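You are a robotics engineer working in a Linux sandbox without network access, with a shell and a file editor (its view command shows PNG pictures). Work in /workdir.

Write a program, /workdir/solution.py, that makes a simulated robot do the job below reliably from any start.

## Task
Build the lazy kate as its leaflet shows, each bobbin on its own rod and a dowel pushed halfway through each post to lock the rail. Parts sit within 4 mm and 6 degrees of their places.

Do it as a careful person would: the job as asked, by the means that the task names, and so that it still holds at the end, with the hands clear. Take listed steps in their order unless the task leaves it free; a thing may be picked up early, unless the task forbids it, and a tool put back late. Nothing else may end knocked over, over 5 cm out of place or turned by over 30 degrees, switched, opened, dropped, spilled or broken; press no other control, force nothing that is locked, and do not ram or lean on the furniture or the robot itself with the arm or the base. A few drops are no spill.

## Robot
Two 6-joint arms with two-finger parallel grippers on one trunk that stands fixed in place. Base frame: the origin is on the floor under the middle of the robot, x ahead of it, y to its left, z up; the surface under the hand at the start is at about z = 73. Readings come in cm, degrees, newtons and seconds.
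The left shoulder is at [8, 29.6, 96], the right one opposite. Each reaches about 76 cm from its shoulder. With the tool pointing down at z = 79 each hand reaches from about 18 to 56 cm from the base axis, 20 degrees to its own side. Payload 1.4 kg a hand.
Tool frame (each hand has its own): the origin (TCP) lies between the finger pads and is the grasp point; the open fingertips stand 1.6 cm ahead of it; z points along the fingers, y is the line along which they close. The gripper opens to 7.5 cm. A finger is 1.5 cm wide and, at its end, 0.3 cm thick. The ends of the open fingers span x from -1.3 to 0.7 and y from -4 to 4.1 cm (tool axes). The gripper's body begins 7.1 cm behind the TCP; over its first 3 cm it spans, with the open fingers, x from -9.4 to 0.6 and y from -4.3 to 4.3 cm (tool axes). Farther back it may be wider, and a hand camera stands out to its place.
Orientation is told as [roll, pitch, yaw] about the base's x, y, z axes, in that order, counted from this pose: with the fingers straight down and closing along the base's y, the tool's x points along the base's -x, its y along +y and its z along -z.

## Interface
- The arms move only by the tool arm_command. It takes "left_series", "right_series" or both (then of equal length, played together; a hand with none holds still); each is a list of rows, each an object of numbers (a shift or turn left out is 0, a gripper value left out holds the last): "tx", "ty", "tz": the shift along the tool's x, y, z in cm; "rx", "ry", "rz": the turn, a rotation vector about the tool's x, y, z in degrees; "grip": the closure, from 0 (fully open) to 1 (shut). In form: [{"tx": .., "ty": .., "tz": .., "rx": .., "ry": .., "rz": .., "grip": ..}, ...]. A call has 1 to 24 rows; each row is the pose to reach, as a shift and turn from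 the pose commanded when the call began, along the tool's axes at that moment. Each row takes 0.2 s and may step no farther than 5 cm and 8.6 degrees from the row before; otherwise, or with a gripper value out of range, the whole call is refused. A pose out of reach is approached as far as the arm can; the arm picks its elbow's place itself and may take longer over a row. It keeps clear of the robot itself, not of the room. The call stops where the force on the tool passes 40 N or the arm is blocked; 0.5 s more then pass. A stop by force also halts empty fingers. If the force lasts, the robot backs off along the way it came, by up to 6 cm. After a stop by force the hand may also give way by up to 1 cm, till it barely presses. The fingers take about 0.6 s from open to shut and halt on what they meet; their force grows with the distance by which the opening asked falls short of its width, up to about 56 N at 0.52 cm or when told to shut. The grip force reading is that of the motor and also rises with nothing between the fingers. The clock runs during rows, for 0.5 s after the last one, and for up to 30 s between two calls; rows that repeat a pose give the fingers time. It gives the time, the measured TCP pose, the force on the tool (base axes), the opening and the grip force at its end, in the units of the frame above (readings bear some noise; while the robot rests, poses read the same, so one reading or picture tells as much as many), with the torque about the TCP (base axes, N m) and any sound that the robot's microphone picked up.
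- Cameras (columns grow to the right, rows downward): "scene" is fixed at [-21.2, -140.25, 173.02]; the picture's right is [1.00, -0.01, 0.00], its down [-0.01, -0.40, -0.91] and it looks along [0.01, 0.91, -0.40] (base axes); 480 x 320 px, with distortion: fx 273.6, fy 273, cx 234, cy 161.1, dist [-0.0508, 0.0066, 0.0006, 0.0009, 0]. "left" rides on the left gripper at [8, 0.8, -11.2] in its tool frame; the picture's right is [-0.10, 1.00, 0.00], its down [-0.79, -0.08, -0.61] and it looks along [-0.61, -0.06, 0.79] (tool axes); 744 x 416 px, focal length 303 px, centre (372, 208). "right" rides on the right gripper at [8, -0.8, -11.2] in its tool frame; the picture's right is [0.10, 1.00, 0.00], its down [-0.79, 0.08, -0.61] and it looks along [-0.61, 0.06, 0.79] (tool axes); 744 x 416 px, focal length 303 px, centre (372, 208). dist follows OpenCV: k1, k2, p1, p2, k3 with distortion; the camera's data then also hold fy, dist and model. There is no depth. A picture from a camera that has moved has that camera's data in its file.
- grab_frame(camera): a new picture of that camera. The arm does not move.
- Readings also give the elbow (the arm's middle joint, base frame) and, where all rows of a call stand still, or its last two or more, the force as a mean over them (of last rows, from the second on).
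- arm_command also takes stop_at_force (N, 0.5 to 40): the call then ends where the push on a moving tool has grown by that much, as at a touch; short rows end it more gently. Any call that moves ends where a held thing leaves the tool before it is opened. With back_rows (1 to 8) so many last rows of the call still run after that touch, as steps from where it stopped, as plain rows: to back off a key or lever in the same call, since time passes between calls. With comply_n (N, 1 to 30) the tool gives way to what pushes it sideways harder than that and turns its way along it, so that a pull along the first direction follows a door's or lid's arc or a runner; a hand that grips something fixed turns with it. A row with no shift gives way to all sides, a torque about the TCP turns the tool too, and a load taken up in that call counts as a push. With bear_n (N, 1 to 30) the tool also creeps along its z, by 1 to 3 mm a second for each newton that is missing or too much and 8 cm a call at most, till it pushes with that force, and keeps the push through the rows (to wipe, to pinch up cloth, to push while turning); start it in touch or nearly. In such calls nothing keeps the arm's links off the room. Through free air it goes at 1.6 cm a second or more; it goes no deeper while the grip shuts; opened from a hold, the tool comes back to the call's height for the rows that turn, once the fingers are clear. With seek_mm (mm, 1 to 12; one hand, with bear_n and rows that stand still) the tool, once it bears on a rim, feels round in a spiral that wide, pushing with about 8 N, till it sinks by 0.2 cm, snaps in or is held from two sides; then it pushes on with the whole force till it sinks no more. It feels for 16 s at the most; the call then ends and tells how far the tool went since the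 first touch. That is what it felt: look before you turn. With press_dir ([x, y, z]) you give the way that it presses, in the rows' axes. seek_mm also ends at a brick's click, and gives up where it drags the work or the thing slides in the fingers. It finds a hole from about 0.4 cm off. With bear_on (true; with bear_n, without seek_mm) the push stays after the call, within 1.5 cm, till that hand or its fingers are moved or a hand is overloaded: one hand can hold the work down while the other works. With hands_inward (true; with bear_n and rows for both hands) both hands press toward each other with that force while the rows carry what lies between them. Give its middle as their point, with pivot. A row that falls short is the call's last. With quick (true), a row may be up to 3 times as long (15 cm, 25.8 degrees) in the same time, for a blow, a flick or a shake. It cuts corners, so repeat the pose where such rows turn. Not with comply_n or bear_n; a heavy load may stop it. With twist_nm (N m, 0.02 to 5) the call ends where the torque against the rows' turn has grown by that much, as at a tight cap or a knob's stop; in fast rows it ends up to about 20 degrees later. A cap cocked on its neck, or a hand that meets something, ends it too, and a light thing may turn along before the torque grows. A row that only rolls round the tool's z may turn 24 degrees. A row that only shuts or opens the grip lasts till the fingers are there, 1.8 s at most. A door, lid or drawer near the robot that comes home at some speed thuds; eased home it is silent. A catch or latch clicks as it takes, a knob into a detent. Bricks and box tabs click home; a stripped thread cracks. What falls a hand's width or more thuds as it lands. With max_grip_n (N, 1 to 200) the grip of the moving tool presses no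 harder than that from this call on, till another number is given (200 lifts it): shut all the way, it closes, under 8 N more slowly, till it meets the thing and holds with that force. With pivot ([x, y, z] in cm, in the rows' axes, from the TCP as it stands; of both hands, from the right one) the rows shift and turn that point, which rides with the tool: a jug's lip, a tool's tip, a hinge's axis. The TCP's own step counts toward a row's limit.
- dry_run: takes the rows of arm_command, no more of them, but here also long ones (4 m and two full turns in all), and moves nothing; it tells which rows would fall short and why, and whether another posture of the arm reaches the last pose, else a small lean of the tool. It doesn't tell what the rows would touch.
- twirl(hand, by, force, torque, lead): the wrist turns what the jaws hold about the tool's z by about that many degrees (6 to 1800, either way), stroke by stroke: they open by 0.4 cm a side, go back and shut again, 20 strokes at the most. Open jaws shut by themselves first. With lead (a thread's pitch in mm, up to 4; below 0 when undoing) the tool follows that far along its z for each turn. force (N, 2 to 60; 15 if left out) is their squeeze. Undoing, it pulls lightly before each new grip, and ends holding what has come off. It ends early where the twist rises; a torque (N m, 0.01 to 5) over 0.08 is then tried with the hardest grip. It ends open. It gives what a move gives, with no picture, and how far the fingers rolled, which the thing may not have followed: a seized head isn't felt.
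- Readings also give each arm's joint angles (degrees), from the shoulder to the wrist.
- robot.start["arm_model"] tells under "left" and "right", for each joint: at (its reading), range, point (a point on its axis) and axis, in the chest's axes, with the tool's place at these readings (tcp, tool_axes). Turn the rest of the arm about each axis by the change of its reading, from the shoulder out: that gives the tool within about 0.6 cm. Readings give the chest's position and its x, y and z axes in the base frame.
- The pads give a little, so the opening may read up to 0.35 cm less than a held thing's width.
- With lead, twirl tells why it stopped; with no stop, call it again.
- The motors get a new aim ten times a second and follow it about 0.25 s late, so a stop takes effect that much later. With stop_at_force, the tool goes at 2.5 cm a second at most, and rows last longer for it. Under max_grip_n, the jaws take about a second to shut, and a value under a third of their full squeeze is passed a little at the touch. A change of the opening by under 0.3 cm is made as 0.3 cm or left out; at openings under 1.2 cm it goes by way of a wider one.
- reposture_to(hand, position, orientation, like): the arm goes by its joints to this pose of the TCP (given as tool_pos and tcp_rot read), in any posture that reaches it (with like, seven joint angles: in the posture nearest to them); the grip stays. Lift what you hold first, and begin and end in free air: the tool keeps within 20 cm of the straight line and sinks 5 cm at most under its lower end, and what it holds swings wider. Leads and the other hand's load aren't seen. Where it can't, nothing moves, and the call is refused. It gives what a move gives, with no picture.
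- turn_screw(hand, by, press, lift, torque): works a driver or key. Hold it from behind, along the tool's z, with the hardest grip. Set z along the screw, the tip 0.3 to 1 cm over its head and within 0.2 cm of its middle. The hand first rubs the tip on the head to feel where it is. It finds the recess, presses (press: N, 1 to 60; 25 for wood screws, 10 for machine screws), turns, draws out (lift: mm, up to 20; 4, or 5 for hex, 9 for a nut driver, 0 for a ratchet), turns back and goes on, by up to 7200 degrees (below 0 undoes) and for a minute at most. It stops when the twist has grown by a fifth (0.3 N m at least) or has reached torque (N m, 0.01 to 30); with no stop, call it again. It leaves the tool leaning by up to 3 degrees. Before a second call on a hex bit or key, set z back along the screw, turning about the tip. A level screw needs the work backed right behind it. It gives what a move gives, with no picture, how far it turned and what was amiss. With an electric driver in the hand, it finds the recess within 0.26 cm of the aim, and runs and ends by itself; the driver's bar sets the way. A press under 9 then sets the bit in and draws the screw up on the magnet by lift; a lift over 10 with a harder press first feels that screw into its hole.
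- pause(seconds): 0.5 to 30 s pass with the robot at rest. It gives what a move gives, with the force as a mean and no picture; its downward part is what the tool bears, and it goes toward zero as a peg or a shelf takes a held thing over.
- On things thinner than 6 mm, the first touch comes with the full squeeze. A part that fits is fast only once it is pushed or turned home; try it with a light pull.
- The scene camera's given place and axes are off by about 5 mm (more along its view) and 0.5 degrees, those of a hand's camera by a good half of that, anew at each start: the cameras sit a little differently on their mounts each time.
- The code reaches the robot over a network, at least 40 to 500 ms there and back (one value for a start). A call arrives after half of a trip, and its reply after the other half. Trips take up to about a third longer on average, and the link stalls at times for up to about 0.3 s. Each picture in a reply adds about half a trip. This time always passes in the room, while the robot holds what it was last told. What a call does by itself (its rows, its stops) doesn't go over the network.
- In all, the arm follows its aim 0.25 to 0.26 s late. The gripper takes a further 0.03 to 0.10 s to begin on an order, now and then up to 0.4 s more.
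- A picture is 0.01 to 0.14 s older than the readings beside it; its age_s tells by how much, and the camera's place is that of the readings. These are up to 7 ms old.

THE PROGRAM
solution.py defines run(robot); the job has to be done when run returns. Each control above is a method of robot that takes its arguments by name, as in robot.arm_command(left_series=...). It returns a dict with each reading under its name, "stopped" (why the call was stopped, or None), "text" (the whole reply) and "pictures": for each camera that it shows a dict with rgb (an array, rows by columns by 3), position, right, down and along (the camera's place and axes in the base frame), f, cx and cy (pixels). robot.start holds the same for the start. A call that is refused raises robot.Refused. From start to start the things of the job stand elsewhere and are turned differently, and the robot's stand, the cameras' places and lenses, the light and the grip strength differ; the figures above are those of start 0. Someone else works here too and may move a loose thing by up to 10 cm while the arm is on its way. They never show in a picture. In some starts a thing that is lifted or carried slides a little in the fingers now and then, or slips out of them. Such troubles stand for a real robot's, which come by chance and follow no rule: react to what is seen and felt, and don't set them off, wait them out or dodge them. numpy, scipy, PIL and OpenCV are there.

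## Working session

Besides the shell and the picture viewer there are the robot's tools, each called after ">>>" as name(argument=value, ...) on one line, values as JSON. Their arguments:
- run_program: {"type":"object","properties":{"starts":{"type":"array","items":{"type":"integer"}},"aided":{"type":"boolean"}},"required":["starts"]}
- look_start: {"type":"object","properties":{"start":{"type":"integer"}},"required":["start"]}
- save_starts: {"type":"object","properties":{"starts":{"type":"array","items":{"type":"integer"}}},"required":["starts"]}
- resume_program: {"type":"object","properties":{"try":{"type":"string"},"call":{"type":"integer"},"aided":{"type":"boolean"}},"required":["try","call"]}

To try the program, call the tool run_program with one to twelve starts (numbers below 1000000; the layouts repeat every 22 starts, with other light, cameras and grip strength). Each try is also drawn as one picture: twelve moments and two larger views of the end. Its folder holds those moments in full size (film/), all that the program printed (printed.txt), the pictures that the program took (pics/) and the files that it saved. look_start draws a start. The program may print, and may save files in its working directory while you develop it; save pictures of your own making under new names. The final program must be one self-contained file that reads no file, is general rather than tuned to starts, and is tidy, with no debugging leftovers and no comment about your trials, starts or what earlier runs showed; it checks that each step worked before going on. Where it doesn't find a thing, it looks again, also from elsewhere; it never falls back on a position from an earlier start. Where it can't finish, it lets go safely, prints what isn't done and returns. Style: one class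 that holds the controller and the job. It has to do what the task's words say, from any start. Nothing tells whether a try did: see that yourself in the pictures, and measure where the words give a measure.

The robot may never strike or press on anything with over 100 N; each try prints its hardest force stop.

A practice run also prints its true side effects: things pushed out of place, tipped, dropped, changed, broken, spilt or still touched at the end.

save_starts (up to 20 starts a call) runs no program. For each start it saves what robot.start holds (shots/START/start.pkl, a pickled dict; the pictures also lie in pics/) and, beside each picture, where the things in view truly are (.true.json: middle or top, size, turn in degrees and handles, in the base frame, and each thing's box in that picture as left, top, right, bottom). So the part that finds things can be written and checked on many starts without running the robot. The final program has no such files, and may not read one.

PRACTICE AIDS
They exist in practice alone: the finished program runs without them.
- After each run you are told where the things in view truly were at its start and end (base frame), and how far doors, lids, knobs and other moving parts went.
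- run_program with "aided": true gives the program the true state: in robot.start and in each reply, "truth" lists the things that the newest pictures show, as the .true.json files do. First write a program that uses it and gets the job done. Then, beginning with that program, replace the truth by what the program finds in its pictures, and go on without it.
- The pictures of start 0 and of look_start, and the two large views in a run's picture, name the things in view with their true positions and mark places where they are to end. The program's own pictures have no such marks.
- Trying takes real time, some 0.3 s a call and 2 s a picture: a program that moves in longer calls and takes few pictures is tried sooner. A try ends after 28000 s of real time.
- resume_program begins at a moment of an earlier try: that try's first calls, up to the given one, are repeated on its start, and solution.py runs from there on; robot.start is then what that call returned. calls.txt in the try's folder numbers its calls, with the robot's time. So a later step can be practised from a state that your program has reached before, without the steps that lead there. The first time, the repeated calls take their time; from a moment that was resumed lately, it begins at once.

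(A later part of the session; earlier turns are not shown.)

```bash
cd /workdir && for d in runs/024_*; do echo $d; grep -E "CONFIRM dowel" $d/notes.txt | cut -c1-170; done | grep -v "^$" | head -120
```

```text
runs/024_start1
[475] CONFIRM dowel True height=2.24 aside=0.34 angle=6.63 rise=0.00 est [ -0.91 -13.06  15.05] true [ -1.1 -13.1  15.1] tilt 45 axial 0.03
[506] CONFIRM dowel True height=-0.02 aside=0.07 angle=0.47 rise=0.00 est [  1.26 -12.89  15.23] true [  1.3 -12.8  15.2] tilt 45 axial 0.03
[544] CONFIRM dowel True height=2.35 aside=0.24 angle=4.05 rise=0.00 est [-1.06 12.73 15.03] true [-1.1 12.8 15.1] tilt 47 axial 0.02
[564] CONFIRM dowel True height=-0.06 aside=0.08 angle=0.44 rise=0.00 est [ 1.32 12.85 15.24] true [ 1.3 12.9 15.2] tilt 45 axial 0.03
[637] CONFIRM dowel True height=-0.08 aside=0.03 angle=0.60 rise=0.00 est [  1.37 -12.88  15.27] true [  1.3 -12.8  15.2] tilt 45 axial 0.03
[641] CONFIRM dowel True height=-0.09 aside=0.15 angle=1.66 rise=0.00 est [ 1.39 12.86 15.22] true [ 1.3 12.9 15.2] tilt 45 axial 0.03
runs/024_start11
runs/024_start13
[616] CONFIRM dowel True height=2.51 aside=0.28 angle=0.97 rise=0.00 est [ -1.1  -12.73  15.03] true [ -1.  -12.7  15.1] tilt 12 axial 0.03
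[663] CONFIRM dowel True height=-0.42 aside=0.05 angle=0.09 rise=0.00 est [  1.74 -12.82  15.24] true [  1.7 -12.8  15.2] tilt 23 axial 0.01
[689] CONFIRM dowel True height=0.04 aside=0.21 angle=0.76 rise=0.00 est [  1.27 -12.86  15.23] true [  1.3 -12.8  15.2] tilt 23 axial 0.02
[731] CONFIRM dowel True height=2.34 aside=0.19 angle=4.83 rise=0.00 est [-1.11 12.71 15.1 ] true [-1.2 12.7 15.1] tilt 38 axial 0.02
[766] CONFIRM dowel True height=-0.29 aside=0.14 angle=1.11 rise=0.00 est [ 1.4  12.82 15.21] true [ 1.4 12.8 15.2] tilt 45 axial 0.04
[785] CONFIRM dowel True height=-0.15 aside=0.18 angle=1.66 rise=0.00 est [ 1.32 12.78 15.22] true [ 1.3 12.8 15.2] tilt 45 axial 0.03
[863] CONFIRM dowel True height=-0.06 aside=0.19 angle=1.44 rise=0.00 est [  1.3  -12.78  15.11] true [  1.2 -12.8  15.2] tilt 23 axial 0.03
[865] CONFIRM dowel True height=-0.23 aside=0.28 angle=1.70 rise=0.00 est [ 1.44 12.91 15.21] true [ 1.5 12.8 15.2] tilt 45 axial 0.02
runs/024_start14
[538] CONFIRM dowel True height=2.65 aside=0.30 angle=5.48 rise=0.00 est [ -1.42 -12.8   14.99] true [ -1.4 -12.8  15. ] tilt 23 axial 0.01
[557] CONFIRM dowel True height=-0.09 aside=0.09 angle=0.83 rise=0.00 est [  1.32 -12.85  15.23] true [  1.4 -12.9  15.2] tilt 23 axial 0.03
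[598] CONFIRM dowel True height=2.25 aside=0.35 angle=2.13 rise=0.00 est [-1.02 12.89 14.99] true [-1.1 12.8 15.1] tilt 32 axial 0.02
[624] CONFIRM dowel True height=-0.15 aside=0.07 angle=0.26 rise=0.00 est [ 1.47 12.7  15.23] true [ 1.5 12.7 15.2] tilt 23 axial 0.03
[696] CONFIRM dowel True height=-0.04 aside=0.13 angle=1.37 rise=0.00 est [  1.19 -12.72  15.29] true [  1.3 -12.8  15.2] tilt 23 axial 0.06
[700] CONFIRM dowel True height=-0.23 aside=0.15 angle=1.44 rise=0.00 est [ 1.51 12.77 15.15] true [ 1.5 12.8 15.2] tilt 23 axial 0.07
runs/024_start15
[492] CONFIRM dowel True height=2.58 aside=0.34 angle=2.45 rise=0.00 est [ -1.39 -12.94  14.97] true [ -1.4 -12.9  15. ] tilt 6 axial 0.04
[538] CONFIRM dowel True height=1.18 aside=0.14 angle=3.71 rise=0.00 est [  0.19 -12.85  15.12] true [  0.1 -12.9  15.2] tilt 5 axial 0.01
[556] CONFIRM dowel True height=-0.08 aside=0.05 angle=2.05 rise=0.00 est [  1.45 -12.85  15.2 ] true [  1.2 -12.8  15.2] tilt 0 axial 0.05
[598] CONFIRM dowel True height=2.35 aside=0.26 angle=4.73 rise=0.00 est [-1.14 12.73 15.02] true [-1.2 12.7 15.1] tilt 23 axial 0.02
[622] CONFIRM dowel True height=0.07 aside=0.13 angle=2.19 rise=0.00 est [ 1.2  12.67 15.13] true [ 1.2 12.8 15.2] tilt 23 axial 0.02
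[690] CONFIRM dowel True height=0.10 aside=0.14 angle=0.34 rise=0.00 est [  1.23 -12.9   15.15] true [  1.  -12.9  15.2] tilt 0 axial 0.12
[694] CONFIRM dowel True height=0.05 aside=0.06 angle=2.30 rise=0.00 est [ 1.18 12.72 15.26] true [ 1.3 12.7 15.2] tilt 23 axial 0.12
runs/024_start16
[479] CONFIRM dowel True height=2.32 aside=0.29 angle=4.71 rise=0.00 est [ -1.13 -12.87  15.  ] true [ -1.3 -12.9  15.1] tilt 23 axial 0.02
[499] CONFIRM dowel True height=0.22 aside=0.07 angle=0.87 rise=0.00 est [  0.95 -12.81  15.23] true [  0.9 -12.8  15.2] tilt 23 axial 0.02
[553] CONFIRM dowel True height=1.94 aside=0.30 angle=3.40 rise=0.00 est [-0.7  12.93 15.03] true [-0.8 12.9 15.1] tilt 14 axial 0.01
[581] CONFIRM dowel True height=-0.03 aside=0.08 angle=0.25 rise=0.00 est [ 1.27 12.73 15.2 ] true [ 1.2 12.8 15.2] tilt 0 axial 0.02
[656] CONFIRM dowel True height=0.14 aside=0.13 angle=0.78 rise=0.00 est [  1.05 -12.81  15.18] true [  0.9 -12.8  15.2] tilt 23 axial 0.05
[658] CONFIRM dowel True height=0.04 aside=0.09 angle=0.35 rise=0.00 est [ 1.2  12.71 15.28] true [ 1.3 12.8 15.2] tilt 0 axial 0.07
runs/024_start17
[505] CONFIRM dowel True height=2.51 aside=0.25 angle=3.84 rise=0.00 est [ -1.23 -12.7   15.01] true [ -1.2 -12.7  15.1] tilt 34 axial 0.02
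[525] CONFIRM dowel True height=-0.17 aside=0.16 angle=0.78 rise=0.00 est [  1.4  -12.8   15.16] true [  1.4 -12.8  15.2] tilt 45 axial 0.03
[563] CONFIRM dowel True height=2.45 aside=0.24 angle=4.72 rise=0.00 est [-1.2  12.73 15.04] true [-1.2 12.8 15.1] tilt 23 axial 0.02
[583] CONFIRM dowel True height=-0.16 aside=0.16 angle=0.44 rise=0.00 est [ 1.45 12.69 15.18] true [ 1.4 12.8 15.2] tilt 23 axial 0.03
[672] CONFIRM dowel True height=-0.22 aside=0.09 angle=0.16 rise=0.00 est [  1.6  -12.71  15.22] true [  1.5 -12.8  15.2] tilt 45 axial 0.02
[676] CONFIRM dowel True height=-0.14 aside=0.05 angle=1.57 rise=0.00 est [ 1.47 12.82 15.24] true [ 1.5 12.8 15.2] tilt 23 axial 0.02
runs/024_start4
[457] CONFIRM dowel True height=2.42 aside=0.25 angle=2.66 rise=0.00 est [ -1.17 -12.72  15.05] true [ -1.2 -12.7  15.1] tilt 32 axial 0.02
[484] CONFIRM dowel True height=-0.25 aside=0.19 angle=1.96 rise=0.00 est [  1.5  -12.8   15.13] true [  1.4 -12.8  15.2] tilt 23 axial 0.02
[529] CONFIRM dowel True height=2.45 aside=0.26 angle=4.83 rise=0.00 est [-1.16 12.78 15.02] true [-1.2 12.8 15.1] tilt 20 axial 0.01
[554] CONFIRM dowel True height=-0.04 aside=0.08 angle=0.39 rise=0.00 est [ 1.35 12.79 15.22] true [ 1.4 12.8 15.2] tilt 23 axial 0.03
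[630] CONFIRM dowel True height=-0.11 aside=0.07 angle=0.54 rise=0.00 est [  1.45 -12.8   15.24] true [  1.4 -12.8  15.2] tilt 23 axial 0.06
[632] CONFIRM dowel True height=-0.19 aside=0.07 angle=1.04 rise=0.00 est [ 1.35 12.83 15.23] true [ 1.4 12.8 15.2] tilt 23 axial 0.03
runs/024_start5
[475] CONFIRM dowel True height=2.30 aside=0.26 angle=2.07 rise=0.00 est [ -0.98 -12.85  15.03] true [ -1.1 -12.9  15.1] tilt 15 axial 0.03
[502] CONFIRM dowel True height=-0.15 aside=0.12 angle=0.36 rise=0.00 est [  1.47 -12.9   15.15] true [  1.4 -12.9  15.2] tilt 20 axial 0.02
[540] CONFIRM dowel True height=2.43 aside=0.30 angle=3.61 rise=0.00 est [-1.09 12.7  15.  ] true [-1.2 12.7 15.1] tilt 17 axial 0.03
[572] CONFIRM dowel True height=0.11 aside=0.05 angle=0.32 rise=0.00 est [ 1.15 12.74 15.22] true [ 1.2 12.8 15.2] tilt 0 axial 0.03
[640] CONFIRM dowel True height=-0.10 aside=0.10 angle=0.19 rise=0.00 est [  1.51 -12.93  15.27] true [  1.4 -12.9  15.2] tilt 23 axial 0.02
[646] CONFIRM dowel True height=0.05 aside=0.14 angle=0.98 rise=0.00 est [ 1.17 12.73 15.15] true [ 1.2 12.8 15.2] tilt 0 axial 0.02
runs/024_start7
[512] CONFIRM dowel True height=2.54 aside=0.28 angle=0.61 rise=0.00 est [ -1.32 -12.69  15.03] true [ -1.3 -12.7  15.1] tilt 33 axial 0.07
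[546] CONFIRM dowel True height=0.05 aside=0.13 angle=1.23 rise=0.00 est [  1.18 -12.75  15.16] true [  1.2 -12.8  15.2] tilt 26 axial 0.01
[597] CONFIRM dowel False height=2.32 aside=0.22 angle=0.22 rise=0.00 est [-1.1  12.74 15.08] true [-2.  21.3  0.4] tilt 7 axial 0.04
[643] CONFIRM dowel True height=-0.10 aside=0.95 angle=1.01 rise=0.00 est [ 1.32 12.88 14.36] true [ 1.3 12.9 14.3] tilt 25 axial 0.03
[669] CONFIRM dowel True height=-0.06 aside=1.05 angle=6.62 rise=0.00 est [ 1.28 13.04 14.3 ] true [ 1.3 13.1 14.3] tilt 92 axial 0.02
[688] CONFIRM dowel True height=-0.14 aside=1.12 angle=3.53 rise=0.00 est [ 1.35 13.31 14.33] true [ 1.3 13.3 14.3] tilt 155 axial 0.02
[716] CONFIRM dowel False height=-0.09 aside=0.08 angle=0.53 rise=0.00 est [ 1.31 12.74 15.23] true [  1.1 -12.8  15.2] tilt 23 axial 0.04
runs/024_start8
[510] CONFIRM dowel True height=2.16 aside=0.23 angle=2.13 rise=0.00 est [ -0.88 -12.84  15.06] true [ -0.8 -12.9  15.1] tilt 5 axial 0.03
[541] CONFIRM dowel True height=0.04 aside=0.22 angle=0.35 rise=0.00 est [  1.11 -12.91  15.22] true [  1.1 -12.9  15.2] tilt 0 axial 0.03
[579] CONFIRM dowel True height=2.42 aside=0.27 angle=4.00 rise=0.00 est [-1.21 12.83 15.04] true [-1.2 12.8 15.1] tilt 23 axial 0.02
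[605] CONFIRM dowel True height=0.08 aside=0.07 angle=0.25 rise=0.00 est [ 1.13 12.71 15.24] true [ 1.2 12.8 15.2] tilt 23 axial 0.03
[675] CONFIRM dowel True height=0.08 aside=0.08 angle=1.63 rise=0.00 est [  1.09 -12.86  15.26] true [  1.1 -12.9  15.2] tilt 0 axial 0.12
[677] CONFIRM dowel True height=0.02 aside=0.10 angle=1.86 rise=0.00 est [ 1.19 12.77 15.23] true [ 1.2 12.8 15.2] tilt 23 axial 0.02
runs/024_start9
[471] CONFIRM dowel True height=2.42 aside=0.28 angle=3.63 rise=0.00 est [ -1.11 -12.74  15.02] true [ -1.1 -12.8  15.1] tilt 23 axial 0.02
[491] CONFIRM dowel True height=-0.18 aside=0.11 angle=0.62 rise=0.00 est [  1.46 -12.8   15.23] true [  1.5 -12.8  15.2] tilt 23 axial 0.02
[538] CONFIRM dowel True height=2.43 aside=0.21 angle=4.48 rise=0.00 est [-1.16 12.73 15.08] true [-1.1 12.7 15.1] tilt 18 axial 0.02
[564] CONFIRM dowel True height=-0.09 aside=0.08 angle=0.24 rise=0.00 est [ 1.37 12.7  15.21] true [ 1.4 12.7 15.2] tilt 23 axial 0.03
[637] CONFIRM dowel True height=-0.20 aside=0.13 angle=0.97 rise=0.00 est [  1.47 -12.81  15.21] true [  1.5 -12.8  15.2] tilt 23 axial 0.04
[639] CONFIRM dowel True height=-0.17 aside=0.09 angle=0.84 rise=0.00 est [ 1.4  12.74 15.24] true [ 1.4 12.7 15.2] tilt 23 axial 0.03
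```

```bash
cd /workdir && awk -F'[][]' '$2>=255 && $2<=285' runs/024_start11/notes.txt | grep -v anchor | cut -c1-170 | head -70
```

```text
[255] sight rod True 0.71 163 [ 0.07 -0.02  0.    0.04  0.13 -0.  ] 
[255] SURVEY 2 [-0.02 -0.    0.  ] est [1.27 6.98 8.  ] true [1.3 7.  8. ] tilt 0
[255] PLAN washer left 6.4 grip [-0.22 -0.13  1.22] toolz [ 0.22  0.13 -0.97] drop 5 stop None
[255] route left 0 0.0 4
[256] t=398.7 left n=20  tool=[-11.63  37.07   7.4 ] F=[0.3, -0.4, 1.2] gap=4.73 
[257] t=399.8 left n=1 {'max_grip_n': 200} tool=[-11.71  37.08   7.36] F=[-2.7, -1.6, 0.7] gap=5.93 
[258] sight washer True 0.96 79 [ 0.03  0.02 -0.05  0.25  0.7   0.  ] 
[259] t=401.7 left n=5  tool=[-10.76  37.57   4.33] F=[-2.9, -0.4, 1.9] gap=5.93 
[260] sight washer True 0.99 78 [ 0.06  0.03 -0.05  0.33  0.69  0.01] 
[261] t=403.9 left n=6 {'stop_at_force': 15} tool=[-10.23  37.84   1.91] F=[-2.1, -0.9, 1.6] gap=5.93 
[261] miss [-0.11  0.   -0.03]
[262] t=406.0 left n=1 {'max_grip_n': 20} tool=[-10.05  37.9    1.92] F=[0.4, 0.8, -0.9] gap=4.08 
[263] t=407.8 left n=6  tool=[-10.15  37.85   4.75] F=[1.7, 0.0, -2.0] gap=4.08 
[264] held own washer True 0.72 61 [ 0.14  0.06 -0.07  0.39 -0.06 -0.04]
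[264] PLAN washer left 1.9 grip [-0.23 -0.12  1.16] toolz [ 0.22  0.13 -0.97] drop 5 stop None
[264] route left 0 0.0 3
[265] t=411.3 left n=23  tool=[-0.55 22.77 19.15] F=[-1.5, -0.3, -1.1] gap=2.6 STOP stopped in row 11 (left hand): the held thing left the tool; the commanded pose is now
[265] TROUBLE the washer slipped from the left hand
[265] route left 0 0.0 2
[266] t=414.4 left n=12  tool=[-17.    15.91  27.23] F=[2.1, -0.1, 1.5] gap=0.0 
[267] detect washer 0.26 47 -16.3 False [-11.29  37.93   1.02] [-0.07 -0.06 -0.  ]
[267] detect washer 0.42 38 -7.0 True [-0.83 29.61  0.26] [-0.15 -0.07  0.02]
[267] detect washer 0.39 38 -8.0 True [-0.81 29.61  0.26] [-0.14  0.    0.03]
[267] detect washer 1.0 38 13.3 True [ 1.34 -7.01  2.6 ] [ 0.83  0.97 -2.23]
[267] detect washer 1.0 39 14.1 True [ 1.19 -0.06  2.61] [ 0.68  0.74 -2.13]
[267] route left 0 0.0 2
[268] t=417.4 left n=9  tool=[-8.66 -0.1  13.55] F=[0.0, 0.0, 2.4] gap=0.0 
[269] detect washer 1.0 51 19.0 True [ 1.31 -0.05  2.56] [-0.09  0.96  2.73]
[269] detect washer 0.18 38 -16.3 False [ 8.12 23.96  0.45] [ 0.15  0.33 -0.02]
[271] sight rod True 0.64 170 [ 0.09  0.    0.    0.08 -0.02 -0.  ] 
[271] SURVEY 2 [-0.02 -0.01  0.  ] est [1.29 7.   8.  ] true [1.3 7.  8. ] tilt 0
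[271] PLAN washer right 4.8 grip [-1.19 -0.32  1.11] toolz [ 0.78  0.22 -0.59] drop None stop [[  0.   0.   1.]
[271] route left 0 0.0 2
[272] t=422.4 left n=12  tool=[-18.05  25.76  28.29] F=[1.8, -0.6, 1.2] gap=0.0 
[273] t=423.5 right n=1 {'max_grip_n': 200} tool=[  9.64 -17.02  19.47] F=[-0.1, 0.3, 0.0] gap=5.9 
[273] route right 0 0.0 4
[274] t=428.0 right n=19  tool=[-4.14 -1.48  6.76] F=[0.6, 0.8, 1.7] gap=5.9 
[275] sight washer None 0.0 0 [ 0.64  0.29 -0.18 -0.   -0.01 -0.51] scan
[275] sight yellow bobbin True 0.87 47 [ 0.   -0.09 -0.07  0.2  -0.1   0.03] scan
[275] sight rail True 1.0 20 [-0.   -0.04  0.02 -0.49  0.07 -0.02] 
[276] t=430.0 right n=5  tool=[-1.77 -0.96  5.03] F=[-1.9, -2.2, 1.0] gap=5.9 
[277] sight washer None 0.0 0 [ 1.43  0.67 -0.3  -0.11  1.39  8.95] scan
[277] sight yellow bobbin True 0.96 46 [-0.05 -0.08  0.14  0.15 -0.22  0.05] 
[277] sight rail None 0.0 0 [-0.   -0.04  0.02 -0.49  0.07 -0.02] 
[278] t=432.2 right n=6 {'stop_at_force': 15} tool=[ 0.39 -0.41  3.88] F=[-2.5, -2.1, 3.6] gap=5.9 
[278] miss [0.5  0.1  0.06]
[279] t=433.3 right n=2 {'stop_at_force': 15} tool=[ 0.45 -0.1   3.85] F=[-2.5, -1.5, 4.2] gap=5.9 
[280] t=435.5 right n=1 {'max_grip_n': 20} tool=[ 0.49 -0.03  3.87] F=[-1.3, -2.0, 3.4] gap=3.9 
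[281] t=437.6 right n=7  tool=[ 0.23 -0.23  5.82] F=[3.2, 3.0, -3.6] gap=3.9 
[282] held own washer True 1.0 35 [ 0.17  0.04  0.03  0.02 -0.07 -0.05]
[282] route right 60 54.8 5
[283] t=444.0 right n=24  tool=[-15.76  -0.97   4.64] F=[0.8, 0.3, 2.0] gap=3.9 
[284] held own washer True 0.9 40 [ 0.03  0.13  0.04  0.44 -0.49  0.3 ]
[285] t=447.8 right n=13 {'stop_at_force': 8} tool=[-15.51  -0.66   1.56] F=[-1.0, -3.2, 3.6] gap=3.9 
```

```bash
cd /workdir && python - <<'E'
import glob,re,collections
for f in sorted(glob.glob('runs/024_*/notes.txt')):
    H=collections.OrderedDict()
    for l in open(f):
        m=re.match(r'\[(\d+)\] held (own|witness) (.+?) (True|False|None) ([\d.]+) (\d+)',l)
        if m: H.setdefault((int(m[1]),m[3]),[]).append((m[4],m[5],m[6]))
    bad=[(k,v) for k,v in H.items() if not any(x[0]=='True' for x in v)]
    print(f[5:16],len(H),[(k,v) for k,v in bad if any(x[0]=='False' for x in v)], 'none:',collections.Counter(k[1] for k,v in bad if all(x[0]=='None' for x in v)))
E
grep -h -o "slipped from.*\|SLID.*" runs/02[34]_*/notes.txt | cut -c1-80 | sort | uniq -c | sort -rn | head -40
```

```text
024_start1/ 120 [((588, 'peg'), [('False', '0.49', '39'), ('None', '0.67', '9')])] none: Counter({'dowel': 2})
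024_start11 90 [] none: Counter()
024_start13 137 [((628, 'dowel'), [('None', '0.0', '0'), ('False', '0.44', '16')]), ((631, 'dowel'), [('None', '0.0', '0'), ('False', '0.39', '18')]), ((634, 'dowel'), [('None', '0.0', '0'), ('False', '0.44', '16')]), ((813, 'peg'), [('False', '0.46', '28'), ('None', '0.71', '7')])] none: Counter({'dowel': 4})
024_start14 131 [((179, 'rod'), [('False', '0.31', '52')]), ((188, 'rod'), [('False', '0.23', '48'), ('False', '0.21', '29')]), ((191, 'rod'), [('False', '0.32', '47'), ('False', '0.28', '29')])] none: Counter({'dowel': 2, 'washer': 1})
024_start15 123 [((506, 'dowel'), [('None', '0.0', '0'), ('False', '0.43', '21')]), ((527, 'dowel'), [('None', '1.0', '4'), ('False', '0.5', '24')]), ((552, 'dowel'), [('None', '0.0', '0'), ('False', '0.5', '24')]), ((611, 'dowel'), [('None', '0.0', '0'), ('False', '0.5', '18')])] none: Counter({'dowel': 4})
024_start16 122 [((607, 'peg'), [('False', '0.48', '29'), ('None', '0.33', '6')])] none: Counter({'dowel': 2})
024_start17 126 [((106, 'rod'), [('False', '0.31', '42'), ('False', '0.21', '24')])] none: Counter({'dowel': 2})
024_start4/ 115 [] none: Counter({'dowel': 3})
024_start5/ 119 [((487, 'dowel'), [('None', '0.0', '0'), ('False', '0.5', '18')])] none: Counter({'dowel': 2, 'washer': 1})
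024_start7/ 121 [((534, 'dowel'), [('None', '0.0', '0'), ('False', '0.45', '29')]), ((537, 'dowel'), [('None', '0.0', '0'), ('False', '0.48', '29')])] none: Counter({'dowel': 5, 'washer': 1})
024_start8/ 129 [((367, 'red bobbin'), [('False', '0.44', '120')])] none: Counter({'dowel': 8, 'washer': 1})
024_start9/ 117 [] none: Counter({'dowel': 2})
      1 slipped from the left hand
      1 SLID [0.45 0.01 0.63 0.53 1.13 0.11] 40 48
      1 SLID [-0.36  0.01  0.32 -0.15 -0.79 -0.29] 17 24
      1 SLID [-0.33  0.04 -0.48 -0.64 -2.   -0.13] 45 82
      1 SLID [-0.32 -0.06  0.56 -0.05  6.79  0.17] 50 60
      1 SLID [-0.31 -0.03 -0.88  1.3  -1.59  2.  ] 26 42
      1 SLID [-0.3   0.01  0.08  0.66 -0.46 -1.07] 16 22
      1 SLID [-0.29  0.02  0.34 -0.05 -0.05  0.35] 25 39
      1 SLID [-0.25  0.02 -0.53  0.25 -0.69  0.4 ] 44 59
      1 SLID [-0.22 -0.01 -0.97 -0.11 -2.04 -0.  ] 51 64
      1 SLID [-0.14 -0.13 -0.22  0.56  6.83  0.66] -47 78
      1 SLID [-0.14  0.01  0.01 -0.26  0.12 -0.05] 24 38
      1 SLID [-0.09 -0.    0.19  0.13 -1.18 -0.04] 2 10
      1 SLID [-0.08  0.02 -0.04  0.77  4.63  1.12] 12 20
      1 SLID [-0.07  0.01 -0.13  0.24 -0.42  0.28] 13 20
      1 SLID [-0.07  0.01 -0.12 -0.03 -0.38  0.45] 36 44
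      1 SLID [-0.06  0.03  0.19  0.1   1.19 -0.03] 78 89
      1 SLID [-0.06  0.    0.1   0.15 -0.05  0.07] 17 23
      1 SLID [-0.05 -0.04 -0.28  1.58 37.1   0.54] 1 24
      1 SLID [-0.04 -0.01  0.23  0.54  8.23  0.84] 30 99
      1 SLID [-0.04  0.12  0.06  0.48  0.74 -0.01] 39 46
      1 SLID [-0.04  0.05 -0.56  0.73 -2.76 -1.38] 2 44
      1 SLID [-0.04  0.01  0.04 -0.08 -0.28  0.05] 85 97
      1 SLID [-0.03  0.05 -0.28  0.34 -1.83 -0.29] 35 44
      1 SLID [-0.02 -0.05  0.16  0.03  0.61 -0.07] 67 79
      1 SLID [-0.02 -0.04  0.12 -0.03  0.48 -0.03] 80 90
      1 SLID [-0.02 -0.01 -0.03  0.5  -1.18 -0.47] -1 4
      1 SLID [-0.01 -0.04 -0.09  0.52 -1.62  0.5 ] 8 13
      1 SLID [-0.01 -0.    0.16  0.26 -0.32  0.18] 23 36
      1 SLID [-0.01  0.05 -0.07 -0.32 -1.23 -0.  ] 37 44
      1 SLID [-0.01  0.04  0.15 -0.39  0.7  -0.2 ] 6 10
      1 SLID [ 2.5   0.04  1.29  0.29  1.   -0.15] 14 22
      1 SLID [ 1.95 -0.01  2.01  0.15  0.48 -0.14] 4 10
      1 SLID [ 1.91  0.04 -0.76 -2.67 39.48 -0.15] 9 68
      1 SLID [ 1.71  0.05  1.01 -0.02  1.42  0.14] 20 28
      1 SLID [ 1.26 -0.01  1.56 -0.35 -0.06  0.21] 35 43
      1 SLID [ 0.97 -0.02  0.17  1.25 10.04  0.46] -1 77
      1 SLID [ 0.8  -0.03 -1.3   0.24  3.74 -0.16] 8 16
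      1 SLID [ 0.76 -0.04  0.4  -0.03  0.31  0.05] 59 65
      1 SLID [ 0.74  0.04  1.3  -0.47 -0.55 -0.39] 28 45
```

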